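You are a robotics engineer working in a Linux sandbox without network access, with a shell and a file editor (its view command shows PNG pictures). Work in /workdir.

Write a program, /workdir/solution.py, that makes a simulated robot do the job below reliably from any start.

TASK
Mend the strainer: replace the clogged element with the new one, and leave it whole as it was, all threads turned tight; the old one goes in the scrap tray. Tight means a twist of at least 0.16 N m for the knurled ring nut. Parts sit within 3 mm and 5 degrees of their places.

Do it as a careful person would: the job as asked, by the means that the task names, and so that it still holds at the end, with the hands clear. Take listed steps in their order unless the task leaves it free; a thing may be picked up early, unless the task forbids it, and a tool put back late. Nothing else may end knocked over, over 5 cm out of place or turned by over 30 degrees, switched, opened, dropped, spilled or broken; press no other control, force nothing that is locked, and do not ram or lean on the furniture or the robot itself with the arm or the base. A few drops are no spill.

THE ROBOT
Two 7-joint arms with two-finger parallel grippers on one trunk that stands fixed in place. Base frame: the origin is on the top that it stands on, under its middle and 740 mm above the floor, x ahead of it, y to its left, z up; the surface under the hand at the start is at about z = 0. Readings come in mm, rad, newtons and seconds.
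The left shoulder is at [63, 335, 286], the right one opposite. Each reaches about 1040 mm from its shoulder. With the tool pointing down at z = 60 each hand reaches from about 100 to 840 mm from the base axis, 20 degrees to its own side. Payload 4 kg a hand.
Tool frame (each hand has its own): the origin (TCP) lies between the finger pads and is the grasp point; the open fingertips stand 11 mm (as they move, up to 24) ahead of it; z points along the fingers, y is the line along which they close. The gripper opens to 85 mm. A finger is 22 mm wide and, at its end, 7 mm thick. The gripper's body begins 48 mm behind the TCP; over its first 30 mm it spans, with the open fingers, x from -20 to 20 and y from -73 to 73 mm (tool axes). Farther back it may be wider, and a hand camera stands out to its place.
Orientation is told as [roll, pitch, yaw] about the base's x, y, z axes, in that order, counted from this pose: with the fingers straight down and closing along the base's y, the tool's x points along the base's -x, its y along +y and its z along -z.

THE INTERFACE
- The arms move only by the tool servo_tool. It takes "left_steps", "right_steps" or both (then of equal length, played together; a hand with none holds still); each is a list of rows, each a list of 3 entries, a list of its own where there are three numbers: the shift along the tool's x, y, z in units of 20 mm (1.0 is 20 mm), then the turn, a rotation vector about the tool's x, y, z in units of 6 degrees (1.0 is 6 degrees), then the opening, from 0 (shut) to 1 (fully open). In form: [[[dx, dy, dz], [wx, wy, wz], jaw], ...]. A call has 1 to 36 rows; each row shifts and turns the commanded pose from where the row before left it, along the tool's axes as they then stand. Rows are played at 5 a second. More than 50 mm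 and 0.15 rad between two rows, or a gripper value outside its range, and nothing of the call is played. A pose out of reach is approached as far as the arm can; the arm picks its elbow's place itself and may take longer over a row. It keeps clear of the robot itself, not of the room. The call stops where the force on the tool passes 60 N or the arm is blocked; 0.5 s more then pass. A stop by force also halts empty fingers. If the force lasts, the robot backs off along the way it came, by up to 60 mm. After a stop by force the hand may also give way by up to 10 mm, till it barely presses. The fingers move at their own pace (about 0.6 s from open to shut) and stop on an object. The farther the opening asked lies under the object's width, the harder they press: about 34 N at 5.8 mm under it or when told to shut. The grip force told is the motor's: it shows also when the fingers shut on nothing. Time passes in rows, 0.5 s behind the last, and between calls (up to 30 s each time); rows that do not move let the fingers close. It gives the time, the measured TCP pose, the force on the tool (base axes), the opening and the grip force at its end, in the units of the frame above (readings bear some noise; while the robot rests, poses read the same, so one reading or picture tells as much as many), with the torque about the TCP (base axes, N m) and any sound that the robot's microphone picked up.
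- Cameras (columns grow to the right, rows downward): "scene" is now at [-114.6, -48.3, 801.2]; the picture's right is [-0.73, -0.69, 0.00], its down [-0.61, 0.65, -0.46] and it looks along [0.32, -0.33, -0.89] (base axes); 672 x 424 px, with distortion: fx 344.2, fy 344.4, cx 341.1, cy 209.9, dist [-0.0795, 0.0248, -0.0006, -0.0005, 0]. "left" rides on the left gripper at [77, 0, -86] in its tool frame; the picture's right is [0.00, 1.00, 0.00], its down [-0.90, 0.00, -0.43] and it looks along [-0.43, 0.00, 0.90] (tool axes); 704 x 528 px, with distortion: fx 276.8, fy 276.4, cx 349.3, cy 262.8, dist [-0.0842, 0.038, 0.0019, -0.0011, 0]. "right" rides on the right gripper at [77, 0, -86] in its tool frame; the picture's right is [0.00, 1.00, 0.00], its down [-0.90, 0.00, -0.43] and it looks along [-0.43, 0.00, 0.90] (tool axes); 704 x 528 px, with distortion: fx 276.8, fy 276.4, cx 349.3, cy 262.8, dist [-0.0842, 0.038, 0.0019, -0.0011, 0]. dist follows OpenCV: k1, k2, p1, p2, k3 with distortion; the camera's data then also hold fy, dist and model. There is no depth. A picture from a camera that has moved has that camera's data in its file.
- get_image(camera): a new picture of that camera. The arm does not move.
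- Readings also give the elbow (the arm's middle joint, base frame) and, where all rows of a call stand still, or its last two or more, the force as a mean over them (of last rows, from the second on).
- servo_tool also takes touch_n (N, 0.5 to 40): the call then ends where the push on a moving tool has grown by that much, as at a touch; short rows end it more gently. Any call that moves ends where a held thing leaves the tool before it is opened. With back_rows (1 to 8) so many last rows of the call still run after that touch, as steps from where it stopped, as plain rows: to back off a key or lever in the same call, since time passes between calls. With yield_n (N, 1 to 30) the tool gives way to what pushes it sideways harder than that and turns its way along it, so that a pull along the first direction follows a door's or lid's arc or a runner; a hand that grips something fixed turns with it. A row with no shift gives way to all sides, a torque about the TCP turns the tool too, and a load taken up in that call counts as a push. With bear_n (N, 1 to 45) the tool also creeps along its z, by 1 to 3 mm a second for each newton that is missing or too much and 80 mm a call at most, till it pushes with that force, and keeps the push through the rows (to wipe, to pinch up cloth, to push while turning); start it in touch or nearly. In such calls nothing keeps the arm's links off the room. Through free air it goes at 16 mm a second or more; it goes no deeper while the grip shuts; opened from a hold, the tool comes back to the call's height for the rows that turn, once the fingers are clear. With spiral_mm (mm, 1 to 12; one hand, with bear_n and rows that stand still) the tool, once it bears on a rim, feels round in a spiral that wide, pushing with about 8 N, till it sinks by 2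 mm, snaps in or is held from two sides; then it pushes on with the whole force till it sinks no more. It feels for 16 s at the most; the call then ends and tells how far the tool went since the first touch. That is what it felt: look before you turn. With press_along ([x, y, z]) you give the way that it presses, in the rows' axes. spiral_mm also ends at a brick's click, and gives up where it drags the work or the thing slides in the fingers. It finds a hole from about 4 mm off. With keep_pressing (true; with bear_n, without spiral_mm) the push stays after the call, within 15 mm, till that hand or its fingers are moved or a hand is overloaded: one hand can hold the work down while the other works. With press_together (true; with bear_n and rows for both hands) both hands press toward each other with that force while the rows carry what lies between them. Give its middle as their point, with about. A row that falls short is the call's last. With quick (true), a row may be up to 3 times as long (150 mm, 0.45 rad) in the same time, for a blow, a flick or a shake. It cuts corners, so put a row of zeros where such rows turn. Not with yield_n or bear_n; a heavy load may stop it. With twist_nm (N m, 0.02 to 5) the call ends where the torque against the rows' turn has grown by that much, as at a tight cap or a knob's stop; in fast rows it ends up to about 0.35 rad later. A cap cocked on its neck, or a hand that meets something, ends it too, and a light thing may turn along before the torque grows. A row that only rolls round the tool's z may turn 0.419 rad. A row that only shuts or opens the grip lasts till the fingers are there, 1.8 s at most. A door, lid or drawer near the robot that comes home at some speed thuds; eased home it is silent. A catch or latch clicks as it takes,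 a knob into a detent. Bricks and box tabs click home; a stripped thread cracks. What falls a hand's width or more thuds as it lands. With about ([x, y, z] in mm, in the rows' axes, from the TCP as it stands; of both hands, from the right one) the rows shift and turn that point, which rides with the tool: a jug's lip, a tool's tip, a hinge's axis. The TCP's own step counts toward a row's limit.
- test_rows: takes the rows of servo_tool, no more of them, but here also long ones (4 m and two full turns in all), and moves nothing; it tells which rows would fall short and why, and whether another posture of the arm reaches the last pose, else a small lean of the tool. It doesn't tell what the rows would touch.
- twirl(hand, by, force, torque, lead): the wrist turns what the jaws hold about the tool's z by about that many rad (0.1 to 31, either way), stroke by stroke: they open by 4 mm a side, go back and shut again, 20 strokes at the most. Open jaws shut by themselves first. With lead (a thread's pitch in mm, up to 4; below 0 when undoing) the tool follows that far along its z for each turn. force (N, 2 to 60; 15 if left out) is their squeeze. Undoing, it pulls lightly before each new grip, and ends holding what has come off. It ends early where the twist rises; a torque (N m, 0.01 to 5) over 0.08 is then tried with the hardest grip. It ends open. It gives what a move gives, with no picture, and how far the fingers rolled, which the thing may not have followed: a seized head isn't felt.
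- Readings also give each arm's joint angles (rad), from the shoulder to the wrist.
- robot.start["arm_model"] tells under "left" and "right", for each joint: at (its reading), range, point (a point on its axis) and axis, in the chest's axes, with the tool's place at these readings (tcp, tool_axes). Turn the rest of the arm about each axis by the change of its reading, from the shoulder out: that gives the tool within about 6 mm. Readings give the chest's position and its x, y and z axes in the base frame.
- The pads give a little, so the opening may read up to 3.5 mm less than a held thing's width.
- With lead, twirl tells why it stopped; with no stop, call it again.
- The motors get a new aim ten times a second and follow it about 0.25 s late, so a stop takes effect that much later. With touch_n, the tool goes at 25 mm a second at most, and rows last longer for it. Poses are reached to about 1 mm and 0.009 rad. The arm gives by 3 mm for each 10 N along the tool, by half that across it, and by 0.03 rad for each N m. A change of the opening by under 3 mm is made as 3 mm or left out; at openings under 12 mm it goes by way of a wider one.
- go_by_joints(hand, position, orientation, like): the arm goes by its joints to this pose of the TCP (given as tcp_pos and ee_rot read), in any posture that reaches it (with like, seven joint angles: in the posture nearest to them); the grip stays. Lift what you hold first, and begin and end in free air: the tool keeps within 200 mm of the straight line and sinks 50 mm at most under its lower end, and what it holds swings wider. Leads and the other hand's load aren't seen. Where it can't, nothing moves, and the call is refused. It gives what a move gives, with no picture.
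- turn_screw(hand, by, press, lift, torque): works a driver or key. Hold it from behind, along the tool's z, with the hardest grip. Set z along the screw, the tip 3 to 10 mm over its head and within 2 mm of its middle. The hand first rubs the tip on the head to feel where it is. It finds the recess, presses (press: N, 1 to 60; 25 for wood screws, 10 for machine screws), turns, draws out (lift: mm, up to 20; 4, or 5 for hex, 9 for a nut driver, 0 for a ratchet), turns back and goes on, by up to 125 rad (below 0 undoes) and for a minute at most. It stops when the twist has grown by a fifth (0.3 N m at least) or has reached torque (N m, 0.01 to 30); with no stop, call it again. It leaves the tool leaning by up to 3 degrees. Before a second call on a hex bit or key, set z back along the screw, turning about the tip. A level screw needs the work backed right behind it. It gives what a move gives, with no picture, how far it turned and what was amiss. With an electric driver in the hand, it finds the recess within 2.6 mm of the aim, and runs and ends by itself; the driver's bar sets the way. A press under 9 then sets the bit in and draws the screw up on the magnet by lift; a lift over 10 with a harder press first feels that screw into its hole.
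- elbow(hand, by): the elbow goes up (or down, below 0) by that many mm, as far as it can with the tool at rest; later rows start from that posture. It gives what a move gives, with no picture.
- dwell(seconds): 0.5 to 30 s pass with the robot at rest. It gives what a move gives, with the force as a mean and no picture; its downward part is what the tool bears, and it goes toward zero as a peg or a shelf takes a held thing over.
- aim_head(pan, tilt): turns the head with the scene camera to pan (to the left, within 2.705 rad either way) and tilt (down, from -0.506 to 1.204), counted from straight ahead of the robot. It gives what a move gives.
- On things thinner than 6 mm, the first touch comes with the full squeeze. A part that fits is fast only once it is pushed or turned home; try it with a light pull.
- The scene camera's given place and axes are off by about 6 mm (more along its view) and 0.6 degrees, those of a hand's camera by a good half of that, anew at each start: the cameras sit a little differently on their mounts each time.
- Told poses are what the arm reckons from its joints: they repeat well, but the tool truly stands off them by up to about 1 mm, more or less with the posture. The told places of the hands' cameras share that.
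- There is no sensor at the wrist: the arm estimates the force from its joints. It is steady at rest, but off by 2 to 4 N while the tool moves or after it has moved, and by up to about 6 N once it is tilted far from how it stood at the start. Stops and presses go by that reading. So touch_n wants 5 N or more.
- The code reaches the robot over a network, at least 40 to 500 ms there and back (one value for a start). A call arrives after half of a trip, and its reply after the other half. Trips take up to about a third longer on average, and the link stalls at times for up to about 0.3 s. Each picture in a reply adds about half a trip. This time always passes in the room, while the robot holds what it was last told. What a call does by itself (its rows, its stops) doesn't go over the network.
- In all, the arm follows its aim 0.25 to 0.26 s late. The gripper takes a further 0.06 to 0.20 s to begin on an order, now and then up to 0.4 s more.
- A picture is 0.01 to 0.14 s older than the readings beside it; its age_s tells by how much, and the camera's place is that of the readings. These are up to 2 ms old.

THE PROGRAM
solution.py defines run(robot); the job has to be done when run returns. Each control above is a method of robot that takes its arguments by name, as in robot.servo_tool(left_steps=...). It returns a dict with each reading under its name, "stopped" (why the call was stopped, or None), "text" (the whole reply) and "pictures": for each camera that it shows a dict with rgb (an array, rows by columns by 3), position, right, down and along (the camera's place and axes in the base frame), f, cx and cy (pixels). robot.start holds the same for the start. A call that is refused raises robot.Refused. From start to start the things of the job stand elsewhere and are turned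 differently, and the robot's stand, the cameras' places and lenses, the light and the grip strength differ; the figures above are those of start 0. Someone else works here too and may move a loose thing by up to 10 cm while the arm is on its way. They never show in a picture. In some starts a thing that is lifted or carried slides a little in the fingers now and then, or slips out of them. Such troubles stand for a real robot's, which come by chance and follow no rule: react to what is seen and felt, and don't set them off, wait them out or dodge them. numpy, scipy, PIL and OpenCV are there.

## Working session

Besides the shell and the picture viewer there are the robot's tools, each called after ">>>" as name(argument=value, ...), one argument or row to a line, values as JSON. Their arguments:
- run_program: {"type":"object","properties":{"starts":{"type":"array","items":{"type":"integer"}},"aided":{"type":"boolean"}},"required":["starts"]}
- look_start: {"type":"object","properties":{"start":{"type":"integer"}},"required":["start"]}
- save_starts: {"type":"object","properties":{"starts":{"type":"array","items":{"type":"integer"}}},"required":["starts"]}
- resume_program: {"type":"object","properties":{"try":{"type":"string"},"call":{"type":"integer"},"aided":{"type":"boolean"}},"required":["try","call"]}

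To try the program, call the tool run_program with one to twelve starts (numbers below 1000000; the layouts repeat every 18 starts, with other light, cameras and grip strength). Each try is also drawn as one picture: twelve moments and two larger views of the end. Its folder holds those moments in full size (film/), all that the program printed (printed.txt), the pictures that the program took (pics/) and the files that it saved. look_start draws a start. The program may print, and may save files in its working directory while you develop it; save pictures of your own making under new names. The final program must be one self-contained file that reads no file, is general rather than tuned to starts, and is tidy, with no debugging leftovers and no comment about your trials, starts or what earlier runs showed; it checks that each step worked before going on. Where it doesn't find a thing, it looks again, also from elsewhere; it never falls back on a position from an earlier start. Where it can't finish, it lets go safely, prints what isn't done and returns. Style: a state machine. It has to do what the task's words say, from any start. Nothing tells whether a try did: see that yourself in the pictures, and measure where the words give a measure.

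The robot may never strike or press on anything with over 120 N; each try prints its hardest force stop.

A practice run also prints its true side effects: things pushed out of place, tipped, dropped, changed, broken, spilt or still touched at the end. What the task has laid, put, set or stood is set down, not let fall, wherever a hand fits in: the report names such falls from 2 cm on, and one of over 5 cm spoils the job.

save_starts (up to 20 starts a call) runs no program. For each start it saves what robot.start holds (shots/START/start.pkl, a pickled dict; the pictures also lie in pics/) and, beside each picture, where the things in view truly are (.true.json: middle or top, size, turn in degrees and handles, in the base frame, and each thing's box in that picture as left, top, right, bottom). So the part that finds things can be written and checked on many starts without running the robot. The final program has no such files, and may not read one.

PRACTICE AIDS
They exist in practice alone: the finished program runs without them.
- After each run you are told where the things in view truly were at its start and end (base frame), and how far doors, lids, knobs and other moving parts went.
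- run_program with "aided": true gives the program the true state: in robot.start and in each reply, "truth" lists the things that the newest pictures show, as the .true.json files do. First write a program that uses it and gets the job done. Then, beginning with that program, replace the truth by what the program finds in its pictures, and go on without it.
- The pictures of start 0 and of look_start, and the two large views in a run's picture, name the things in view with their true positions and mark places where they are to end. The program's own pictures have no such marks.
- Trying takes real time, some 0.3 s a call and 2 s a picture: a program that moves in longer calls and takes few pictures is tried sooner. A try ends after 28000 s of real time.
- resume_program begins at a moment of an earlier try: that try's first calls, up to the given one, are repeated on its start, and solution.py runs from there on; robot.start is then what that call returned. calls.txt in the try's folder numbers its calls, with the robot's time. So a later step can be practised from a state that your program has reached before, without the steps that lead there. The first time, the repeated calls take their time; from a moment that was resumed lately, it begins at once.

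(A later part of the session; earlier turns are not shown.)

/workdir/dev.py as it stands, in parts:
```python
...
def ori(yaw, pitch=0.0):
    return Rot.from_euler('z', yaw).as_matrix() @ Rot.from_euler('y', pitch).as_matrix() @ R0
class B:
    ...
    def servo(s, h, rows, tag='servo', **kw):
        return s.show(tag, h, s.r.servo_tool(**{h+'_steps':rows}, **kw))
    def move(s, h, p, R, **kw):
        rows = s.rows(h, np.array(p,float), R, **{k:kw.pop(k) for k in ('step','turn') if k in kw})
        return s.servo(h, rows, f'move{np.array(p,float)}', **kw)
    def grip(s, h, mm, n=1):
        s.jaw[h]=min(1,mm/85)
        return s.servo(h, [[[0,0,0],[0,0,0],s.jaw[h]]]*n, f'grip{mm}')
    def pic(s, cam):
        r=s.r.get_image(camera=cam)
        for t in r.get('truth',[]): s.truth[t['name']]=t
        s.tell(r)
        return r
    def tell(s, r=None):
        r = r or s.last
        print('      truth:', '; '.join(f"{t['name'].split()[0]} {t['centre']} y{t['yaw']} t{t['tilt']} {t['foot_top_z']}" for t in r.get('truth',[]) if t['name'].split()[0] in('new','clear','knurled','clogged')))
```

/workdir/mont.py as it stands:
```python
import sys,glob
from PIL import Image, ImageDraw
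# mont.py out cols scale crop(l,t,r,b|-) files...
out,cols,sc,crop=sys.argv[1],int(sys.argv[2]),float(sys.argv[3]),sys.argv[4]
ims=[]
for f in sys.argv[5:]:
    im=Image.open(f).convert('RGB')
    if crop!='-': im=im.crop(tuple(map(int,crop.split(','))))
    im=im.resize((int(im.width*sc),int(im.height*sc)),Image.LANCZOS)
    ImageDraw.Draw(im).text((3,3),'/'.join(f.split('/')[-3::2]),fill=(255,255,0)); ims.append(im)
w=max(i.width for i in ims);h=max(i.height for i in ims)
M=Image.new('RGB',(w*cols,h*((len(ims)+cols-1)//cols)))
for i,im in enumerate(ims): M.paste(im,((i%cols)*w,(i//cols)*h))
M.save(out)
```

View /workdir/my/a.png

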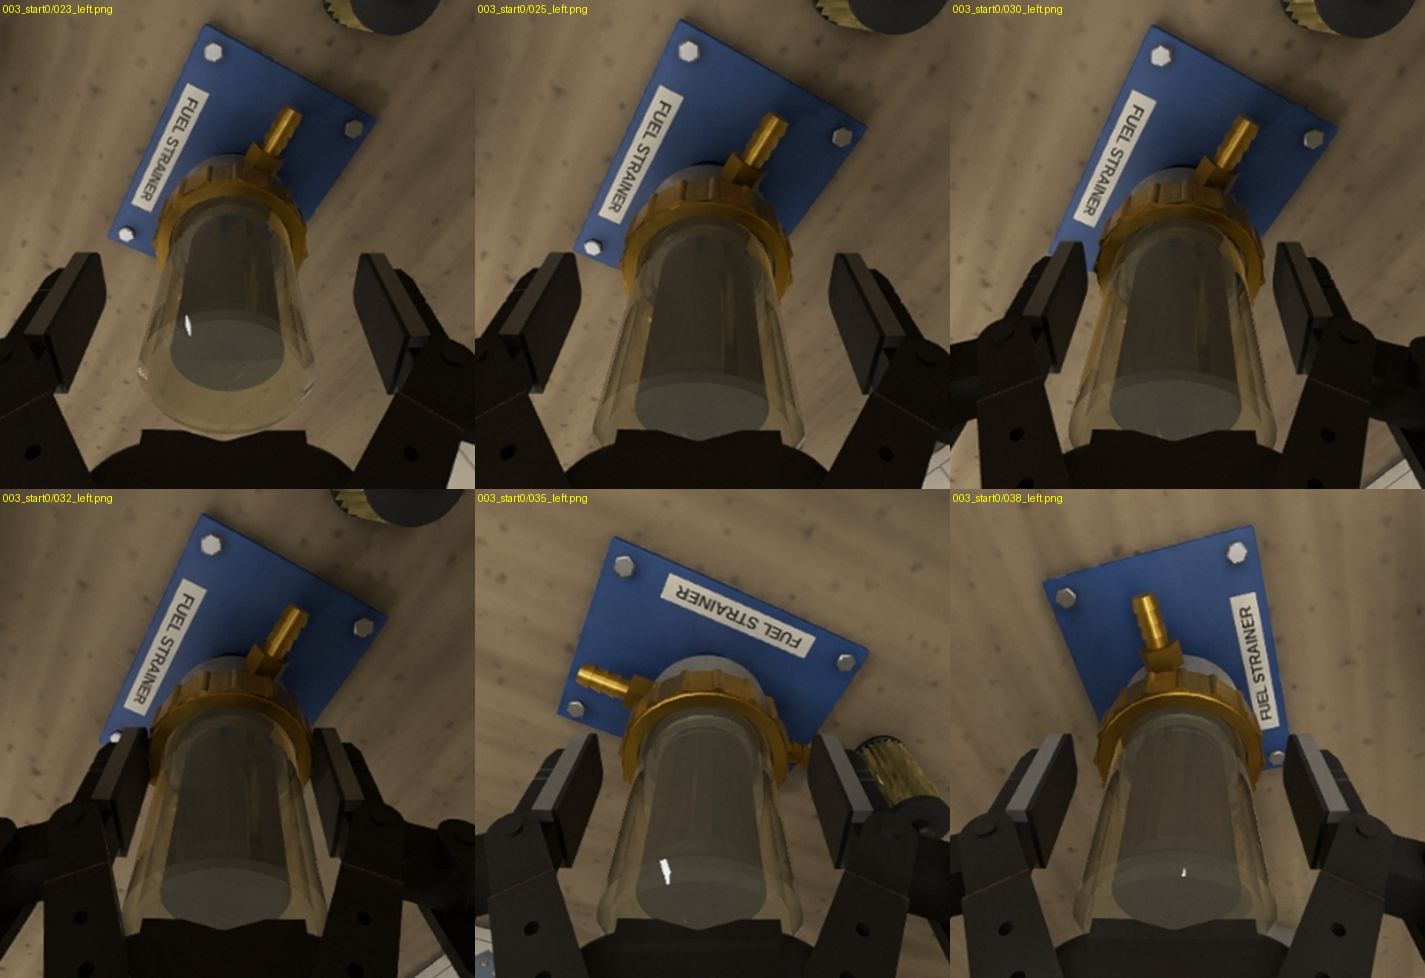

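```bash
cd /workdir; cat >> dev.py <<'EOF'
    def roll(s, h, ang, dz=0.0, rate=0.3, **kw):
        # ang: yaw change (ccw from above), dz: up
        n=max(1,int(math.ceil(abs(ang)/(rate if dz==0 else min(rate,0.14)))))
        return s.servo(h, [[[0,0,-dz/n/20],[0,0,-ang/n/math.radians(6)],s.jaw[h]]]*n, f'roll{ang:.2f}', **kw)
    def up(s, h, dz, step=20, **kw):
        n=max(1,int(math.ceil(abs(dz)/step)))
        return s.servo(h, [[[0,0,-dz/n/20],[0,0,0],s.jaw[h]]]*n, f'up{dz:.1f}', **kw)
EOF
cat > solution.py <<'EOF'
import sys; sys.path.insert(0,'/workdir')
from dev import *
def run(robot):
    b = B(robot); h='left'
    c = np.array(b.truth['knurled ring nut']['centre'])+[0.2,-0.3,0]
    b.move(h, [400,-100,380], ori(0))
    b.move(h, [c[0],c[1],300], ori(-0.8))
    b.move(h, [c[0],c[1],160], ori(-0.8))
    b.move(h, [c[0],c[1],160], ori(-0.8))
    b.pic(h)
    b.move(h, [c[0],c[1],90], ori(-0.8))
    b.move(h, [c[0],c[1],76], ori(-0.8))
    b.move(h, [c[0],c[1],76], ori(-0.8))
    for k in range(14):
        b.grip(h,0); b.tell()
        b.roll(h, 1.5); b.tell()
        r=b.up(h,4); b.tell()
        free = r['left_wrist_force'][2] > -4 and k>0
        if free: break
        b.up(h,-3.5)
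        b.grip(h,70)
        b.roll(h,-1.5); b.tell()
    b.pic(h)
    b.up(h,10, step=3); b.tell(); b.pic(h)
    b.up(h,30, step=5); b.tell(); b.pic(h)
    b.up(h,40, step=5); b.tell(); b.pic(h)
EOF
```

```text
(no output)
```

>>> run_program(
  starts=[0],
  aided=true,
)

```text
start 0: the program ran to its end; ended at 126 s after 99 calls; force stops 0; side effects: none; picture: runs/004_start0/film.png
truly, at the start (base frame, mm): new element middle [99.0, -108.0, 27.0], turned -149.0 degrees; clear strainer dome middle [168.0, -185.0, 89.0], turned -45.0 degrees; knurled ring nut middle [168.0, -185.0, 57.0], turned -45.0 degrees; clogged element middle [168.0, -185.0, 90.0], turned -45.0 degrees; scrap top [771.0, -465.0, 4.0], turned 50.0 degrees; strainer leaflet middle [536.0, -70.0, 133.0], turned -45.0 degrees; shop paper roll middle [508.0, -581.0, 115.0], turned 49.0 degrees
truly, at the end (base frame, mm): new element middle [99.0, -108.0, 27.0], turned -149.0 degrees; clear strainer dome middle [168.0, -185.0, 89.0], turned -45.0 degrees; knurled ring nut middle [168.0, -185.0, 62.0], turned 81.0 degrees; clogged element middle [168.0, -185.0, 90.0], turned -45.0 degrees; scrap top [771.0, -465.0, 4.0], turned 50.0 degrees; shop paper roll middle [508.0, -581.0, 115.0], turned 49.0 degrees; strainer leaflet middle [536.0, -70.0, 133.0], turned -45.0 degrees
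, 0.929, 1.426]  
[119.7] roll-1.50 left [168.8, -185.4, 84.0] [-0.003, -0.007, -0.801] F [1.0, -0.1, 1.2] T [0.14, 0.22, 0.06] w 70.0 g 0.1 q [0.993, 0.852, -0.654, 1.513, 0.588, 0.972, 2.126]  
      truth: new [99.0, -108.0, 27.0] y-149.0 t0 [0.0, 54.0]; clear [168.0, -185.0, 89.0] y-45.0 t0 [57.0, 121.0]; knurled [168.0, -185.0, 62.0] y81.0 t0 [54.0, 69.0]; clogged [168.0, -185.0, 90.0] y-45.0 t0 [63.0, 117.0]
      truth: new [99.0, -108.0, 27.0] y-149.0 t0 [0.0, 54.0]; clear [168.0, -185.0, 89.0] y-45.0 t0 [57.0, 121.0]; knurled [168.0, -185.0, 62.0] y81.0 t0 [54.0, 69.0]; clogged [168.0, -185.0, 90.0] y-45.0 t0 [63.0, 117.0]
[121.2] up10.0 left [168.2, -185.3, 94.2] [-0.003, -0.005, -0.796] F [0.0, -0.5, 1.0] T [0.29, 0.1, -0.07] w 70.0 g 0.0 q [0.991, 0.836, -0.66, 1.503, 0.574, 0.995, 2.131]  
      truth: new [99.0, -108.0, 27.0] y-149.0 t0 [0.0, 54.0]; clear [168.0, -185.0, 89.0] y-45.0 t0 [57.0, 121.0]; knurled [168.0, -185.0, 62.0] y81.0 t0 [54.0, 69.0]; clogged [168.0, -185.0, 90.0] y-45.0 t0 [63.0, 117.0]
      truth: new [99.0, -108.0, 27.0] y-149.0 t0 [0.0, 54.0]; clear [168.0, -185.0, 89.0] y-45.0 t0 [57.0, 121.0]; knurled [168.0, -185.0, 62.0] y81.0 t0 [54.0, 69.0]; clogged [168.0, -185.0, 90.0] y-45.0 t0 [63.0, 117.0]
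[123.2] up30.0 left [168.2, -185.2, 123.9] [-0.003, -0.005, -0.796] F [0.3, -1.0, -0.2] T [0.34, 0.07, -0.1] w 70.0 g 0.1 q [0.979, 0.798, -0.686, 1.473, 0.548, 1.061, 2.154]  
      truth: new [99.0, -108.0, 27.0] y-149.0 t0 [0.0, 54.0]; clear [168.0, -185.0, 89.0] y-45.0 t0 [57.0, 121.0]; knurled [168.0, -185.0, 62.0] y81.0 t0 [54.0, 69.0]; clogged [168.0, -185.0, 90.0] y-45.0 t0 [63.0, 117.0]
      truth: new [99.0, -108.0, 27.0] y-149.0 t0 [0.0, 54.0]; clear [168.0, -185.0, 89.0] y-45.0 t0 [57.0, 121.0]; knurled [168.0, -185.0, 62.0] y81.0 t0 [54.0, 69.0]; clogged [168.0, -185.0, 90.0] y-45.0 t0 [63.0, 117.0]
[125.5] up40.0 left [168.3, -184.9, 163.7] [-0.003, -0.005, -0.796] F [0.2, -1.2, 0.4] T [0.61, -0.05, -0.15] w 70.0 g 0.1 q [0.967, 0.75, -0.716, 1.422, 0.513, 1.152, 2.182]  
      truth: new [99.0, -108.0, 27.0] y-149.0 t0 [0.0, 54.0]; clear [168.0, -185.0, 89.0] y-45.0 t0 [57.0, 121.0]; knurled [168.0, -185.0, 62.0] y81.0 t0 [54.0, 69.0]; clogged [168.0, -185.0, 90.0] y-45.0 t0 [63.0, 117.0]
      truth: new [99.0, -108.0, 27.0] y-149.0 t0 [0.0, 54.0]; clear [168.0, -185.0, 89.0] y-45.0 t0 [57.0, 121.0]; knurled [168.0, -185.0, 62.0] y81.0 t0 [54.0, 69.0]; clogged [168.0, -185.0, 90.0] y-45.0 t0 [63.0, 117.0]
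```

```bash
cd /workdir; cat > pl.sh <<'EOF'
#!/bin/bash
# compact log
sed -E 's/ q \[[^]]*\]//; s/new \[[^;]*; //; s/; clogged.*//' $1/printed.txt | cut -c1-${2:-200}
EOF
chmod +x pl.sh; ./pl.sh runs/004_start0 | grep -A1 -E "roll1.50|up4" | grep -v '^--' | head -60
```

```text
[13.4] roll1.50 left [168.3, -184.9, 77.9] [-0.004, -0.002, 0.707] F [0.0, 3.0, 5.0] T [0.19, -0.12, -0.13] w 58.1 g 33.7  
      truth: clear [168.0, -185.0, 89.0] y-45.0 t0 [57.0, 121.0]; knurled [168.0, -185.0, 57.0] y41.0 t0 [50.0, 65.0]
[14.2] up4.0 left [168.3, -184.9, 77.9] [-0.004, 0.0, 0.707] F [1.5, 0.0, -5.4] T [0.16, -0.16, -0.09] w 58.1 g 33.7  
      truth: clear [168.0, -185.0, 89.0] y-45.0 t0 [57.0, 121.0]; knurled [168.0, -185.0, 57.0] y41.0 t0 [50.0, 65.0]
[21.1] roll1.50 left [168.4, -185.1, 77.4] [-0.002, 0.0, 0.705] F [0.1, -2.4, 0.2] T [0.48, 0.07, -0.02] w 58.1 g 33.5  
      truth: clear [168.0, -185.0, 89.0] y-45.0 t0 [57.0, 121.0]; knurled [168.0, -185.0, 57.0] y127.0 t0 [50.0, 65.0]
[21.9] up4.0 left [168.4, -185.1, 77.4] [-0.001, 0.0, 0.703] F [0.4, -5.2, -7.1] T [0.38, 0.03, -0.03] w 58.1 g 33.5  
      truth: clear [168.0, -185.0, 89.0] y-45.0 t0 [57.0, 121.0]; knurled [168.0, -185.0, 57.0] y127.0 t0 [50.0, 65.0]
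[28.8] roll1.50 left [168.7, -184.7, 78.5] [-0.002, 0.0, 0.709] F [-0.1, 1.6, 5.2] T [0.25, 0.1, -0.02] w 57.8 g 33.4  
      truth: clear [168.0, -185.0, 89.0] y-45.0 t0 [57.0, 121.0]; knurled [168.0, -185.0, 58.0] y-147.0 t0 [50.0, 65.0]
[29.6] up4.0 left [168.7, -184.7, 78.5] [-0.002, -0.002, 0.705] F [1.8, -1.2, -4.2] T [0.24, 0.09, 0.01] w 57.8 g 33.8  
      truth: clear [168.0, -185.0, 89.0] y-45.0 t0 [57.0, 121.0]; knurled [168.0, -185.0, 58.0] y-147.0 t0 [50.0, 65.0]
[36.4] roll1.50 left [168.2, -185.1, 78.9] [-0.002, 0.005, 0.707] F [0.5, 0.6, 2.4] T [0.34, 0.45, -0.08] w 58.1 g 33.2  
      truth: clear [168.0, -185.0, 89.0] y-45.0 t0 [57.0, 121.0]; knurled [168.0, -185.0, 58.0] y-61.0 t0 [51.0, 66.0]
[37.2] up4.0 left [168.1, -185.1, 78.9] [-0.002, 0.005, 0.704] F [1.5, -2.2, -4.8] T [0.24, 0.37, -0.09] w 58.1 g 33.3  
      truth: clear [168.0, -185.0, 89.0] y-45.0 t0 [57.0, 121.0]; knurled [168.0, -185.0, 58.0] y-61.0 t0 [51.0, 66.0]
[44.2] roll1.50 left [169.1, -184.7, 79.6] [0.0, 0.006, 0.707] F [1.4, 0.8, 3.5] T [0.47, 0.21, 0.08] w 58.1 g 33.8  
      truth: clear [168.0, -185.0, 89.0] y-45.0 t0 [57.0, 121.0]; knurled [168.0, -185.0, 59.0] y25.0 t0 [51.0, 66.0]
[45.0] up4.0 left [169.1, -184.7, 79.6] [0.0, 0.001, 0.703] F [2.8, -2.2, -5.2] T [0.47, 0.15, 0.11] w 58.1 g 34.0  
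      truth: clear [168.0, -185.0, 89.0] y-45.0 t0 [57.0, 121.0]; knurled [168.0, -185.0, 59.0] y25.0 t0 [51.0, 66.0]
[51.9] roll1.50 left [168.3, -185.0, 79.7] [-0.002, 0.0, 0.707] F [1.1, 2.5, 0.9] T [0.32, 0.26, -0.08] w 57.8 g 33.3  
      truth: clear [168.0, -185.0, 89.0] y-45.0 t0 [57.0, 121.0]; knurled [168.0, -185.0, 59.0] y111.0 t0 [51.0, 66.0]
[52.7] up4.0 left [168.3, -185.0, 79.8] [-0.002, -0.002, 0.703] F [1.2, -1.4, -6.6] T [0.33, 0.23, -0.09] w 57.8 g 34.1  
      truth: clear [168.0, -185.0, 89.0] y-45.0 t0 [57.0, 121.0]; knurled [168.0, -185.0, 59.0] y111.0 t0 [51.0, 66.0]
[59.9] roll1.50 left [169.1, -184.6, 80.5] [-0.004, 0.003, 0.708] F [1.5, 1.2, 2.6] T [0.18, 0.1, -0.19] w 57.8 g 33.5  
      truth: clear [168.0, -185.0, 89.0] y-45.0 t0 [57.0, 121.0]; knurled [168.0, -185.0, 59.0] y-163.0 t0 [52.0, 67.0]
[60.7] up4.0 left [169.1, -184.7, 80.6] [-0.003, -0.002, 0.705] F [2.5, -1.0, -6.4] T [0.17, 0.04, -0.13] w 57.8 g 33.5  
      truth: clear [168.0, -185.0, 89.0] y-45.0 t0 [57.0, 121.0]; knurled [168.0, -185.0, 59.0] y-163.0 t0 [52.0, 67.0]
[67.8] roll1.50 left [168.7, -184.9, 80.7] [-0.004, 0.002, 0.712] F [2.8, 1.0, 0.7] T [0.36, 0.04, -0.14] w 58.1 g 34.0  
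      truth: clear [168.0, -185.0, 89.0] y-45.0 t0 [57.0, 121.0]; knurled [168.0, -185.0, 60.0] y-76.0 t0 [52.0, 67.0]
[68.6] up4.0 left [168.7, -184.9, 80.7] [-0.004, 0.0, 0.712] F [3.5, -1.7, -7.2] T [0.3, 0.01, -0.11] w 58.1 g 34.1  
      truth: clear [168.0, -185.0, 89.0] y-45.0 t0 [57.0, 121.0]; knurled [168.0, -185.0, 60.0] y-76.0 t0 [52.0, 67.0]
[75.6] roll1.50 left [169.0, -184.7, 81.4] [-0.002, 0.0, 0.709] F [1.9, 1.4, 1.7] T [0.33, 0.06, -0.12] w 58.1 g 33.7  
      truth: clear [168.0, -185.0, 89.0] y-45.0 t0 [57.0, 121.0]; knurled [168.0, -185.0, 60.0] y10.0 t0 [52.0, 67.0]
[76.4] up4.0 left [169.0, -184.7, 81.4] [-0.002, -0.002, 0.707] F [3.0, -1.0, -4.7] T [0.34, 0.06, -0.09] w 58.1 g 33.4  
      truth: clear [168.0, -185.0, 89.0] y-45.0 t0 [57.0, 121.0]; knurled [168.0, -185.0, 60.0] y10.0 t0 [52.0, 67.0]
[84.0] roll1.50 left [167.9, -185.6, 81.8] [-0.002, 0.0, 0.709] F [0.6, -0.4, 3.2] T [0.46, 0.05, -0.18] w 57.8 g 33.2  
      truth: clear [168.0, -185.0, 89.0] y-45.0 t0 [57.0, 121.0]; knurled [168.0, -185.0, 60.0] y96.0 t0 [53.0, 68.0]
[84.8] up4.0 left [167.9, -185.6, 81.8] [-0.001, -0.002, 0.707] F [1.3, -3.3, -4.9] T [0.39, -0.01, -0.18] w 57.8 g 33.4  
      truth: clear [168.0, -185.0, 89.0] y-45.0 t0 [57.0, 121.0]; knurled [168.0, -185.0, 60.0] y96.0 t0 [53.0, 68.0]
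[92.5] roll1.50 left [168.7, -185.0, 81.8] [-0.002, 0.005, 0.709] F [1.9, 1.6, 2.5] T [0.31, 0.01, -0.12] w 57.8 g 33.6  
      truth: clear [168.0, -185.0, 89.0] y-45.0 t0 [57.0, 121.0]; knurled [168.0, -185.0, 61.0] y-178.0 t0 [53.0, 68.0]
[93.3] up4.0 left [168.7, -185.0, 81.9] [-0.002, 0.004, 0.709] F [2.8, -1.7, -5.2] T [0.31, 0.04, -0.1] w 57.8 g 33.6  
      truth: clear [168.0, -185.0, 89.0] y-45.0 t0 [57.0, 121.0]; knurled [168.0, -185.0, 61.0] y-178.0 t0 [53.0, 68.0]
[100.0] roll1.50 left [168.7, -184.6, 82.4] [-0.002, 0.005, 0.709] F [1.8, 0.8, 1.8] T [0.38, 0.23, -0.18] w 58.1 g 33.9  
      truth: clear [168.0, -185.0, 89.0] y-45.0 t0 [57.0, 121.0]; knurled [168.0, -185.0, 61.0] y-91.0 t0 [54.0, 69.0]
[100.8] up4.0 left [168.7, -184.7, 82.4] [-0.002, 0.004, 0.709] F [2.2, -1.7, -5.5] T [0.31, 0.17, -0.16] w 58.1 g 33.3  
      truth: clear [168.0, -185.0, 89.0] y-45.0 t0 [57.0, 121.0]; knurled [168.0, -185.0, 61.0] y-91.0 t0 [54.0, 69.0]
[107.7] roll1.50 left [168.8, -184.8, 83.7] [-0.003, 0.0, 0.71] F [2.0, 2.2, 4.5] T [0.33, 0.23, -0.14] w 58.1 g 33.3  
      truth: clear [168.0, -185.0, 89.0] y-45.0 t0 [57.0, 121.0]; knurled [168.0, -185.0, 61.0] y-5.0 t0 [54.0, 69.0]
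[108.5] up4.0 left [168.8, -184.8, 83.7] [-0.004, 0.0, 0.709] F [3.1, -0.5, -5.6] T [0.27, 0.21, -0.07] w 58.1 g 33.9  
      truth: clear [168.0, -185.0, 89.0] y-45.0 t0 [57.0, 121.0]; knurled [168.0, -185.0, 61.0] y-5.0 t0 [54.0, 69.0]
[115.2] roll1.50 left [168.3, -185.2, 83.3] [-0.002, -0.003, 0.709] F [2.0, 0.2, 3.2] T [0.6, 0.01, -0.17] w 57.8 g 33.8  
      truth: clear [168.0, -185.0, 89.0] y-45.0 t0 [57.0, 121.0]; knurled [168.0, -185.0, 62.0] y81.0 t0 [54.0, 69.0]
[116.0] up4.0 left [168.3, -185.2, 83.3] [-0.002, -0.003, 0.707] F [1.8, -4.2, -5.3] T [0.57, -0.04, -0.13] w 57.8 g 33.6  
      truth: clear [168.0, -185.0, 89.0] y-45.0 t0 [57.0, 121.0]; knurled [168.0, -185.0, 62.0] y81.0 t0 [54.0, 69.0]
[125.5] up40.0 left [168.3, -184.9, 163.7] [-0.003, -0.005, -0.796] F [0.2, -1.2, 0.4] T [0.61, -0.05, -0.15] w 70.0 g 0.1  
      truth: clear [168.0, -185.0, 89.0] y-45.0 t0 [57.0, 121.0]; knurled [168.0, -185.0, 62.0] y81.0 t0 [54.0, 69.0]
```

```bash
cd /workdir; tail -12 runs/004_start0/calls.txt; cat > solution.py <<'EOF'
import sys; sys.path.insert(0,'/workdir')
from dev import *
def run(robot):
    b = B(robot); h='left'
    b.up(h,-2)
    for k in range(14):
        b.grip(h,0); 
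        r=b.roll(h, 1.5); b.tell(); z0=r['left_tcp_pos'][2]
        r=b.up(h,4); b.tell()
        free = r['left_tcp_pos'][2] > z0+1.5
        if free: break
        b.up(h,-3.65)
        b.grip(h,70)
        b.roll(h,-1.5)
    b.pic(h)
    b.up(h,10, step=3); b.tell(); b.pic(h)
    b.up(h,30, step=5); b.tell(); b.pic(h)
    b.up(h,40, step=5); b.tell(); b.pic(h)
EOF
```

```text
88 115.2 s servo_tool
89 116.0 s servo_tool
90 116.8 s servo_tool
91 118.0 s servo_tool
92 119.7 s servo_tool
93 119.8 s get_image
94 121.2 s servo_tool
95 121.3 s get_image
96 123.2 s servo_tool
97 123.2 s get_image
98 125.5 s servo_tool
99 125.6 s get_image
```

>>> resume_program(
  try="runs/004_start0",
  call=92,
  aided=true,
)

```text
start 0: the program ran to its end; ended at 214 s after 77 calls; force stops 0; side effects: fs ring is still touched; picture: runs/005_start0/film.png
truly, at the start (base frame, mm): new element middle [99.0, -108.0, 27.0], turned -149.0 degrees; clear strainer dome middle [168.0, -185.0, 89.0], turned -45.0 degrees; knurled ring nut middle [168.0, -185.0, 57.0], turned -45.0 degrees; clogged element middle [168.0, -185.0, 90.0], turned -45.0 degrees; scrap top [771.0, -465.0, 4.0], turned 50.0 degrees; strainer leaflet middle [536.0, -70.0, 133.0], turned -45.0 degrees; shop paper roll middle [508.0, -581.0, 115.0], turned 49.0 degrees
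truly, at the end (base frame, mm): new element middle [99.0, -108.0, 27.0], turned -149.0 degrees; clear strainer dome middle [168.0, -186.0, 89.0], turned -45.0 degrees; knurled ring nut middle [168.0, -185.0, 150.0], turned 35.0 degrees; clogged element middle [168.0, -185.0, 90.0], turned -45.0 degrees; scrap top [771.0, -465.0, 4.0], turned 50.0 degrees; shop paper roll middle [508.0, -581.0, 115.0], turned 49.0 degrees; strainer leaflet middle [536.0, -70.0, 133.0], turned -45.0 degrees
, 117.0]
[208.1] up4.0 left [167.7, -185.2, 90.6] [-0.004, 0.004, 0.703] F [0.3, -2.5, -1.2] T [0.5, 0.09, -0.28] w 57.8 g 33.9 q [1.663, 0.771, 0.515, 1.538, -0.44, 0.944, 1.428]  
      truth: new [99.0, -108.0, 27.0] y-149.0 t0 [0.0, 54.0]; clear [168.0, -185.0, 89.0] y-45.0 t0 [57.0, 121.0]; knurled [167.0, -186.0, 70.0] y35.0 t1 [62.0, 78.0]; clogged [168.0, -185.0, 90.0] y-45.0 t0 [63.0, 117.0]
      truth: new [99.0, -108.0, 27.0] y-149.0 t0 [0.0, 54.0]; clear [168.0, -185.0, 89.0] y-45.0 t0 [57.0, 121.0]; knurled [168.0, -186.0, 70.0] y35.0 t1 [62.0, 78.0]; clogged [168.0, -185.0, 90.0] y-45.0 t0 [63.0, 117.0]
[209.7] up10.0 left [168.2, -185.4, 100.0] [-0.004, 0.004, 0.703] F [0.9, -1.0, -1.0] T [0.2, 0.36, -0.24] w 57.8 g 33.7 q [1.663, 0.757, 0.517, 1.527, -0.428, 0.967, 1.419]  
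      truth: new [99.0, -108.0, 27.0] y-149.0 t0 [0.0, 54.0]; clear [168.0, -186.0, 89.0] y-45.0 t0 [57.0, 121.0]; knurled [168.0, -186.0, 80.0] y35.0 t1 [72.0, 87.0]; clogged [168.0, -185.0, 90.0] y-45.0 t0 [63.0, 117.0]
      truth: new [99.0, -108.0, 27.0] y-149.0 t0 [0.0, 54.0]; clear [168.0, -186.0, 89.0] y-45.0 t0 [57.0, 121.0]; knurled [168.0, -186.0, 80.0] y35.0 t1 [72.0, 88.0]; clogged [168.0, -185.0, 90.0] y-45.0 t0 [63.0, 117.0]
[211.6] up30.0 left [168.0, -185.0, 130.6] [-0.004, 0.004, 0.703] F [0.8, -0.9, -1.2] T [0.38, 0.18, -0.4] w 57.8 g 34.1 q [1.669, 0.712, 0.527, 1.497, -0.394, 1.033, 1.393]  
      truth: new [99.0, -108.0, 27.0] y-149.0 t0 [0.0, 54.0]; clear [168.0, -186.0, 89.0] y-45.0 t0 [57.0, 121.0]; knurled [168.0, -186.0, 110.0] y35.0 t1 [102.0, 118.0]; clogged [168.0, -185.0, 90.0] y-45.0 t0 [63.0, 117.0]
      truth: new [99.0, -108.0, 27.0] y-149.0 t0 [0.0, 54.0]; clear [168.0, -186.0, 89.0] y-45.0 t0 [57.0, 121.0]; knurled [168.0, -186.0, 110.0] y35.0 t1 [102.0, 118.0]; clogged [168.0, -185.0, 90.0] y-45.0 t0 [63.0, 117.0]
[213.9] up40.0 left [168.2, -185.0, 170.2] [-0.004, 0.004, 0.703] F [-1.3, -2.0, -0.1] T [0.27, -0.2, -0.28] w 57.8 g 33.8 q [1.686, 0.667, 0.562, 1.445, -0.375, 1.133, 1.375]  
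      truth: new [99.0, -108.0, 27.0] y-149.0 t0 [0.0, 54.0]; clear [168.0, -186.0, 89.0] y-45.0 t0 [57.0, 121.0]; knurled [168.0, -185.0, 150.0] y35.0 t1 [142.0, 158.0]; clogged [168.0, -185.0, 90.0] y-45.0 t0 [63.0, 117.0]
      truth: new [99.0, -108.0, 27.0] y-149.0 t0 [0.0, 54.0]; clear [168.0, -186.0, 89.0] y-45.0 t0 [57.0, 121.0]; knurled [168.0, -185.0, 150.0] y35.0 t1 [142.0, 158.0]; clogged [168.0, -185.0, 90.0] y-45.0 t0 [63.0, 117.0]
```

```bash
cd /workdir; ./pl.sh runs/005_start0 | grep -A1 -E "roll1.50|up4" | grep -v '^--' | tail -30; python3 mont.py my/a.png 2 1.6 150,130,550,480 $(ls runs/005_start0/pics/*left.png | tail -4)
```

```text
[161.5] roll1.50 left [168.8, -184.9, 84.2] [-0.002, -0.002, 0.709] F [2.3, 1.7, 1.7] T [0.23, -0.06, -0.23] w 58.1 g 33.4  
      truth: clear [168.0, -185.0, 89.0] y-45.0 t0 [57.0, 121.0]; knurled [168.0, -185.0, 64.0] y-122.0 t0 [56.0, 71.0]
[162.3] up4.0 left [168.8, -184.9, 84.2] [-0.002, -0.002, 0.711] F [3.3, -0.3, -4.1] T [0.22, 0.01, -0.17] w 58.1 g 33.3  
      truth: clear [168.0, -185.0, 89.0] y-45.0 t0 [57.0, 121.0]; knurled [168.0, -185.0, 64.0] y-122.0 t0 [56.0, 71.0]
[169.1] roll1.50 left [168.6, -184.7, 84.9] [-0.002, -0.002, 0.705] F [1.2, 2.4, 4.5] T [0.39, 0.27, -0.08] w 58.1 g 33.6  
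      truth: clear [168.0, -185.0, 89.0] y-45.0 t0 [57.0, 121.0]; knurled [168.0, -185.0, 64.0] y-36.0 t0 [57.0, 72.0]
[169.8] up4.0 left [168.6, -184.8, 84.9] [-0.002, -0.004, 0.701] F [2.9, -0.2, -4.8] T [0.36, 0.21, -0.06] w 58.1 g 33.2  
      truth: clear [168.0, -185.0, 89.0] y-45.0 t0 [57.0, 121.0]; knurled [168.0, -185.0, 64.0] y-36.0 t0 [57.0, 72.0]
[176.6] roll1.50 left [168.7, -184.7, 84.9] [-0.002, 0.002, 0.705] F [3.5, -1.0, -0.4] T [0.51, 0.31, -0.07] w 57.8 g 34.4  
      truth: clear [168.0, -185.0, 89.0] y-45.0 t0 [57.0, 121.0]; knurled [168.0, -185.0, 65.0] y50.0 t0 [57.0, 72.0]
[177.4] up4.0 left [168.7, -184.7, 84.9] [-0.002, 0.002, 0.703] F [4.2, -3.2, -7.5] T [0.49, 0.29, -0.06] w 57.8 g 34.1  
      truth: clear [168.0, -185.0, 89.0] y-45.0 t0 [57.0, 121.0]; knurled [168.0, -185.0, 65.0] y50.0 t0 [57.0, 72.0]
[184.2] roll1.50 left [168.6, -184.6, 85.7] [-0.005, 0.002, 0.708] F [2.0, 1.5, 0.3] T [0.35, 0.23, -0.15] w 57.8 g 33.4  
      truth: clear [168.0, -185.0, 89.0] y-45.0 t0 [57.0, 121.0]; knurled [168.0, -185.0, 65.0] y136.0 t0 [57.0, 72.0]
[185.0] up4.0 left [168.5, -184.6, 85.7] [-0.005, -0.002, 0.707] F [3.2, -0.1, -6.3] T [0.29, 0.16, -0.07] w 57.8 g 33.3  
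      truth: clear [168.0, -185.0, 89.0] y-45.0 t0 [57.0, 121.0]; knurled [168.0, -185.0, 65.0] y136.0 t0 [57.0, 73.0]
[192.0] roll1.50 left [168.5, -184.8, 86.1] [0.0, 0.0, 0.709] F [1.8, 1.3, 2.7] T [0.42, 0.3, -0.23] w 58.1 g 33.8  
      truth: clear [168.0, -185.0, 89.0] y-45.0 t0 [57.0, 121.0]; knurled [168.0, -185.0, 65.0] y-137.0 t0 [58.0, 73.0]
[192.8] up4.0 left [168.5, -184.8, 86.1] [0.0, -0.002, 0.705] F [3.4, -1.7, -6.2] T [0.37, 0.26, -0.2] w 58.1 g 33.7  
      truth: clear [168.0, -185.0, 89.0] y-45.0 t0 [57.0, 121.0]; knurled [168.0, -185.0, 65.0] y-137.0 t0 [58.0, 73.0]
[199.7] roll1.50 left [168.5, -185.1, 86.5] [-0.002, -0.002, 0.705] F [2.2, 0.9, 2.5] T [0.41, 0.36, -0.15] w 58.1 g 34.2  
      truth: clear [168.0, -185.0, 89.0] y-45.0 t0 [57.0, 121.0]; knurled [168.0, -185.0, 66.0] y-51.0 t0 [58.0, 73.0]
[200.5] up4.0 left [168.5, -185.0, 86.6] [-0.002, 0.0, 0.705] F [2.7, -0.8, -4.8] T [0.31, 0.06, -0.24] w 58.1 g 33.3  
      truth: clear [168.0, -185.0, 89.0] y-45.0 t0 [57.0, 121.0]; knurled [168.0, -185.0, 66.0] y-51.0 t0 [58.0, 73.0]
[207.3] roll1.50 left [168.4, -185.2, 86.5] [-0.003, 0.004, 0.705] F [1.7, 0.2, 0.6] T [0.35, 0.12, -0.19] w 57.8 g 33.9  
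      truth: clear [168.0, -185.0, 89.0] y-45.0 t0 [57.0, 121.0]; knurled [168.0, -185.0, 66.0] y35.0 t1 [58.0, 74.0]
[208.1] up4.0 left [167.7, -185.2, 90.6] [-0.004, 0.004, 0.703] F [0.3, -2.5, -1.2] T [0.5, 0.09, -0.28] w 57.8 g 33.9  
      truth: clear [168.0, -185.0, 89.0] y-45.0 t0 [57.0, 121.0]; knurled [167.0, -186.0, 70.0] y35.0 t1 [62.0, 78.0]
[213.9] up40.0 left [168.2, -185.0, 170.2] [-0.004, 0.004, 0.703] F [-1.3, -2.0, -0.1] T [0.27, -0.2, -0.28] w 57.8 g 33.8  
      truth: clear [168.0, -186.0, 89.0] y-45.0 t0 [57.0, 121.0]; knurled [168.0, -185.0, 150.0] y35.0 t1 [142.0, 158.0]
```

View /workdir/my/a.png

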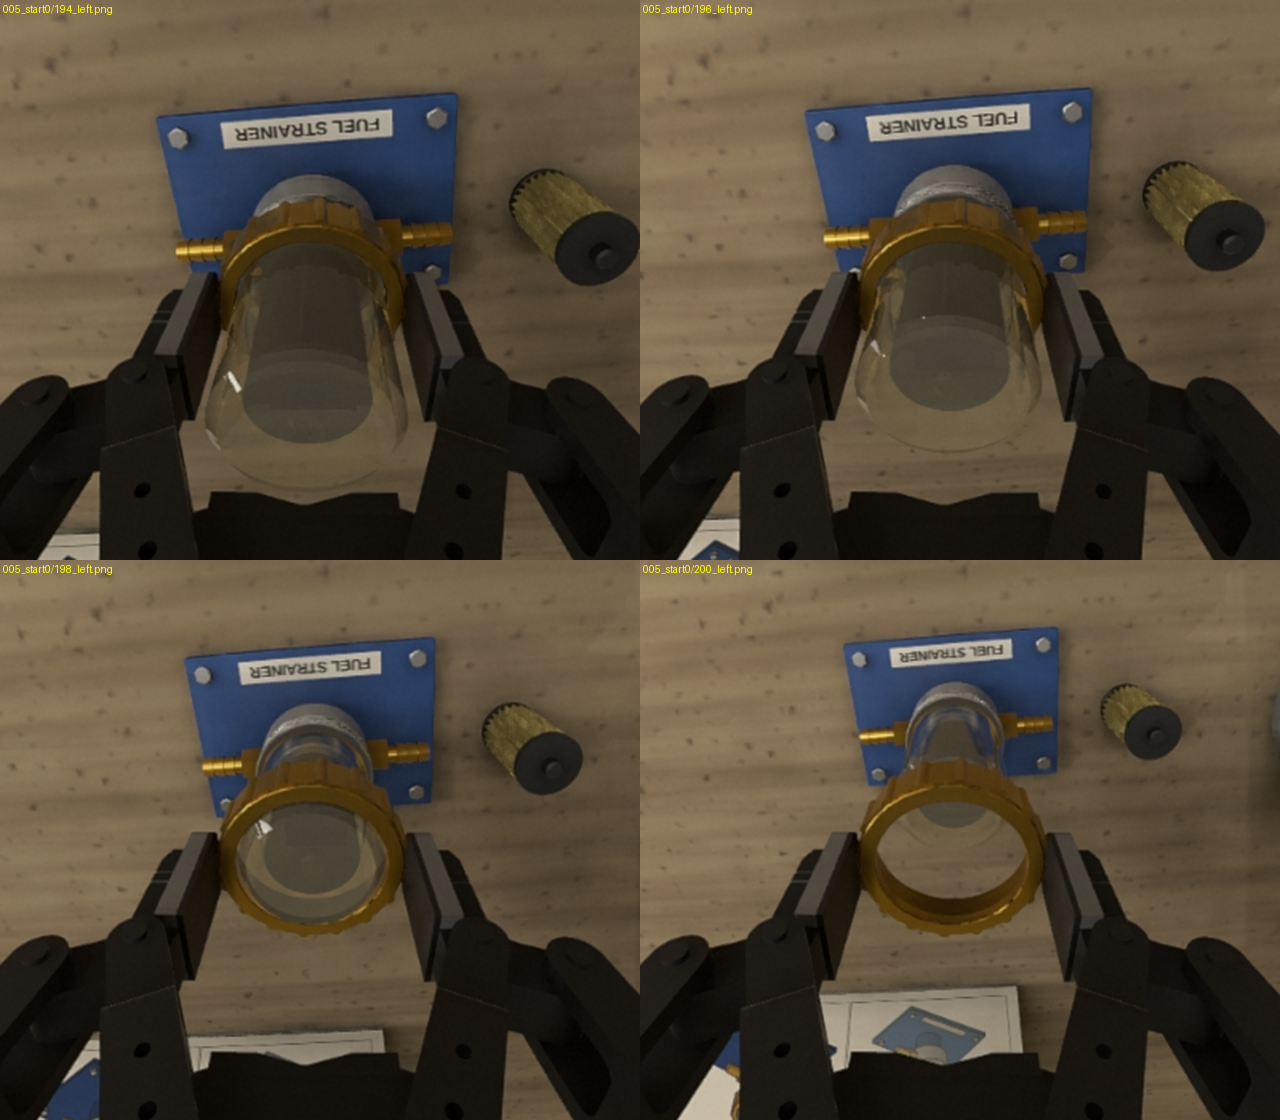

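```bash
cd /workdir; tail -9 runs/005_start0/calls.txt; cat > solution.py <<'EOF'
import sys; sys.path.insert(0,'/workdir')
from dev import *
def run(robot):
    b = B(robot); h='left'
    c=np.array([168.2,-185.3]); Y=ori(0.0)
    P1=np.array([290,-215]); P2=np.array([250,-70]); P3=np.array([330,-320])
    b.move(h,[*P1,170],Y)
    b.move(h,[*P1,40],Y); b.tell()
    b.move(h,[*P1,15],Y,step=3,touch_n=5); b.tell()
    b.grip(h,75); b.tell()
    b.move(h,[*P1,100],Y); b.pic(h)
    b.move(h,[*P1,170],Y); b.pic(h)
    b.move(h,[*c,170],Y); b.move(h,[*c,170],Y); b.pic(h)
    b.move(h,[*c,110],Y); b.move(h,[*c,110],Y); b.pic(h)
    b.grip(h,0); b.pic(h)
    b.up(h,5,step=1); b.tell()
    b.up(h,10,step=2); b.tell()
    b.up(h,65,step=10); b.pic(h)
    b.move(h,[*P2,190],Y); b.pic(h)
    b.move(h,[*P2,70],Y); b.tell()
    b.move(h,[*P2,40],Y,step=3,touch_n=5); b.tell()
    b.grip(h,70); b.tell()
    b.move(h,[*P2,120],Y); b.pic(h)
    b.move(h,[*P2,180],Y); b.pic(h)
    b.move(h,[*c,170],Y); b.move(h,[*c,170],Y); b.pic(h)
    b.move(h,[*c,110],Y); b.move(h,[*c,110],Y); b.pic(h)
    b.grip(h,0); b.pic(h)
    for i in range(6): b.up(h,3,step=1); b.tell()
    b.up(h,55,step=10); b.pic(h)
    b.move(h,[c[0]+50,c[1],180],Y); b.pic(h)
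    b.move(h,[*P3,180],Y); b.pic(h)
    b.move(h,[*P3,65],Y); b.tell()
    b.move(h,[*P3,35],Y,step=3,touch_n=5); b.tell()
    b.grip(h,70); b.tell()
    b.move(h,[*P3,120],Y); b.pic(h)
    b.move(h,[*P3,180],Y); b.pic(h)
    b.move(h,[*c,170],Y); b.pic(h)
    b.move(h,[*c,110],Y); b.pic(h)
    b.move(h,[c[0]+40,c[1],110],Y); b.pic(h)
    b.move(h,[c[0],c[1],200],Y); b.pic(h)
EOF
```

```text
161 207.3 s servo_tool
162 208.1 s servo_tool
163 208.2 s get_image
164 209.7 s servo_tool
165 209.8 s get_image
166 211.6 s servo_tool
167 211.7 s get_image
168 213.9 s servo_tool
169 214.0 s get_image
```

>>> resume_program(
  try="runs/005_start0",
  call=168,
  aided=true,
)

```text
start 0: the program ran to its end; ended at 275 s after 64 calls; force stops 0; side effects: none; picture: runs/006_start0/film.png
truly, at the start (base frame, mm): new element middle [99.0, -108.0, 27.0], turned -149.0 degrees; clear strainer dome middle [168.0, -185.0, 89.0], turned -45.0 degrees; knurled ring nut middle [168.0, -185.0, 57.0], turned -45.0 degrees; clogged element middle [168.0, -185.0, 90.0], turned -45.0 degrees; scrap top [771.0, -465.0, 4.0], turned 50.0 degrees; strainer leaflet middle [536.0, -70.0, 133.0], turned -45.0 degrees; shop paper roll middle [508.0, -581.0, 115.0], turned 49.0 degrees
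truly, at the end (base frame, mm): new element middle [99.0, -108.0, 27.0], turned -149.0 degrees; clear strainer dome middle [250.0, -71.0, 32.0], turned -45.0 degrees; knurled ring nut middle [289.0, -216.0, 8.0], turned -6.0 degrees; clogged element middle [331.0, -320.0, 27.0], turned -45.0 degrees; scrap top [771.0, -465.0, 4.0], turned 50.0 degrees; shop paper roll middle [508.0, -581.0, 115.0], turned 49.0 degrees; strainer leaflet middle [536.0, -70.0, 133.0], turned -45.0 degrees
gged [331.0, -320.0, 27.0] y-45.0 t0 [0.0, 54.0]
[267.8] move[ 330. -320.  120.] left [330.2, -320.0, 120.4] [-0.003, 0.005, -0.002] F [0.6, -0.8, 0.9] T [0.37, -0.03, -0.24] w 69.6 g 0.1 q [1.236, 1.182, 0.323, 0.449, -0.305, 1.531, 2.047]  
      truth: new [99.0, -108.0, 27.0] y-149.0 t0 [0.0, 54.0]; clear [250.0, -71.0, 32.0] y-45.0 t0 [0.0, 64.0]; knurled [289.0, -216.0, 8.0] y-6.0 t0 [0.0, 15.0]; clogged [331.0, -320.0, 27.0] y-45.0 t0 [0.0, 54.0]
[269.0] move[ 330. -320.  180.] left [329.8, -319.3, 179.9] [0.002, -0.002, -0.002] F [2.0, -1.2, 1.2] T [0.41, 0.24, -0.05] w 69.6 g 0.1 q [1.203, 1.211, 0.318, 0.18, -0.298, 1.761, 1.998]  
      truth: new [99.0, -108.0, 27.0] y-149.0 t0 [0.0, 54.0]; clear [250.0, -71.0, 32.0] y-45.0 t0 [0.0, 64.0]; knurled [289.0, -216.0, 8.0] y-6.0 t0 [0.0, 15.0]; clogged [331.0, -320.0, 27.0] y-45.0 t0 [0.0, 54.0]
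[271.6] move[ 168.2 -185.3  170. ] left [167.5, -186.4, 170.2] [-0.002, -0.002, 0.005] F [-0.6, -1.2, 0.8] T [0.35, -0.1, 0.06] w 69.6 g 0.1 q [1.58, 0.644, 0.367, 1.431, -0.243, 1.108, 1.965]  
      truth: new [99.0, -108.0, 27.0] y-149.0 t0 [0.0, 54.0]; clear [250.0, -71.0, 32.0] y-45.0 t0 [0.0, 64.0]; knurled [289.0, -216.0, 8.0] y-6.0 t0 [0.0, 15.0]; clogged [331.0, -320.0, 27.0] y-45.0 t0 [0.0, 54.0]
[272.7] move[ 168.2 -185.3  110. ] left [168.5, -185.3, 109.4] [0.002, 0.0, -0.005] F [0.9, -1.6, 1.0] T [0.46, 0.13, 0.04] w 69.6 g 0.1 q [1.552, 0.719, 0.321, 1.504, -0.257, 0.96, 1.99]  
      truth: new [99.0, -108.0, 27.0] y-149.0 t0 [0.0, 54.0]; clear [250.0, -71.0, 32.0] y-45.0 t0 [0.0, 64.0]; knurled [289.0, -216.0, 8.0] y-6.0 t0 [0.0, 15.0]; clogged [331.0, -320.0, 27.0] y-45.0 t0 [0.0, 54.0]
[273.9] move[ 208.2 -185.3  110. ] left [208.1, -184.8, 109.9] [-0.004, 0.007, 0.005] F [0.4, -1.2, 0.9] T [0.25, 0.04, -0.08] w 69.6 g 0.0 q [1.482, 0.737, 0.342, 1.473, -0.283, 0.979, 2.073]  
      truth: new [99.0, -108.0, 27.0] y-149.0 t0 [0.0, 54.0]; clear [250.0, -71.0, 32.0] y-45.0 t0 [0.0, 64.0]; knurled [289.0, -216.0, 8.0] y-6.0 t0 [0.0, 15.0]; clogged [331.0, -320.0, 27.0] y-45.0 t0 [0.0, 54.0]
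[275.2] move[ 168.2 -185.3  200. ] left [167.7, -185.7, 200.5] [0.003, -0.001, -0.004] F [-0.1, -1.4, 2.1] T [0.47, 0.1, -0.07] w 69.6 g 0.1 q [1.58, 0.614, 0.372, 1.379, -0.223, 1.194, 1.958]  
      truth: new [99.0, -108.0, 27.0] y-149.0 t0 [0.0, 54.0]; clear [250.0, -71.0, 32.0] y-45.0 t0 [0.0, 64.0]; knurled [289.0, -216.0, 8.0] y-6.0 t0 [0.0, 15.0]; clogged [331.0, -320.0, 27.0] y-45.0 t0 [0.0, 54.0]
```

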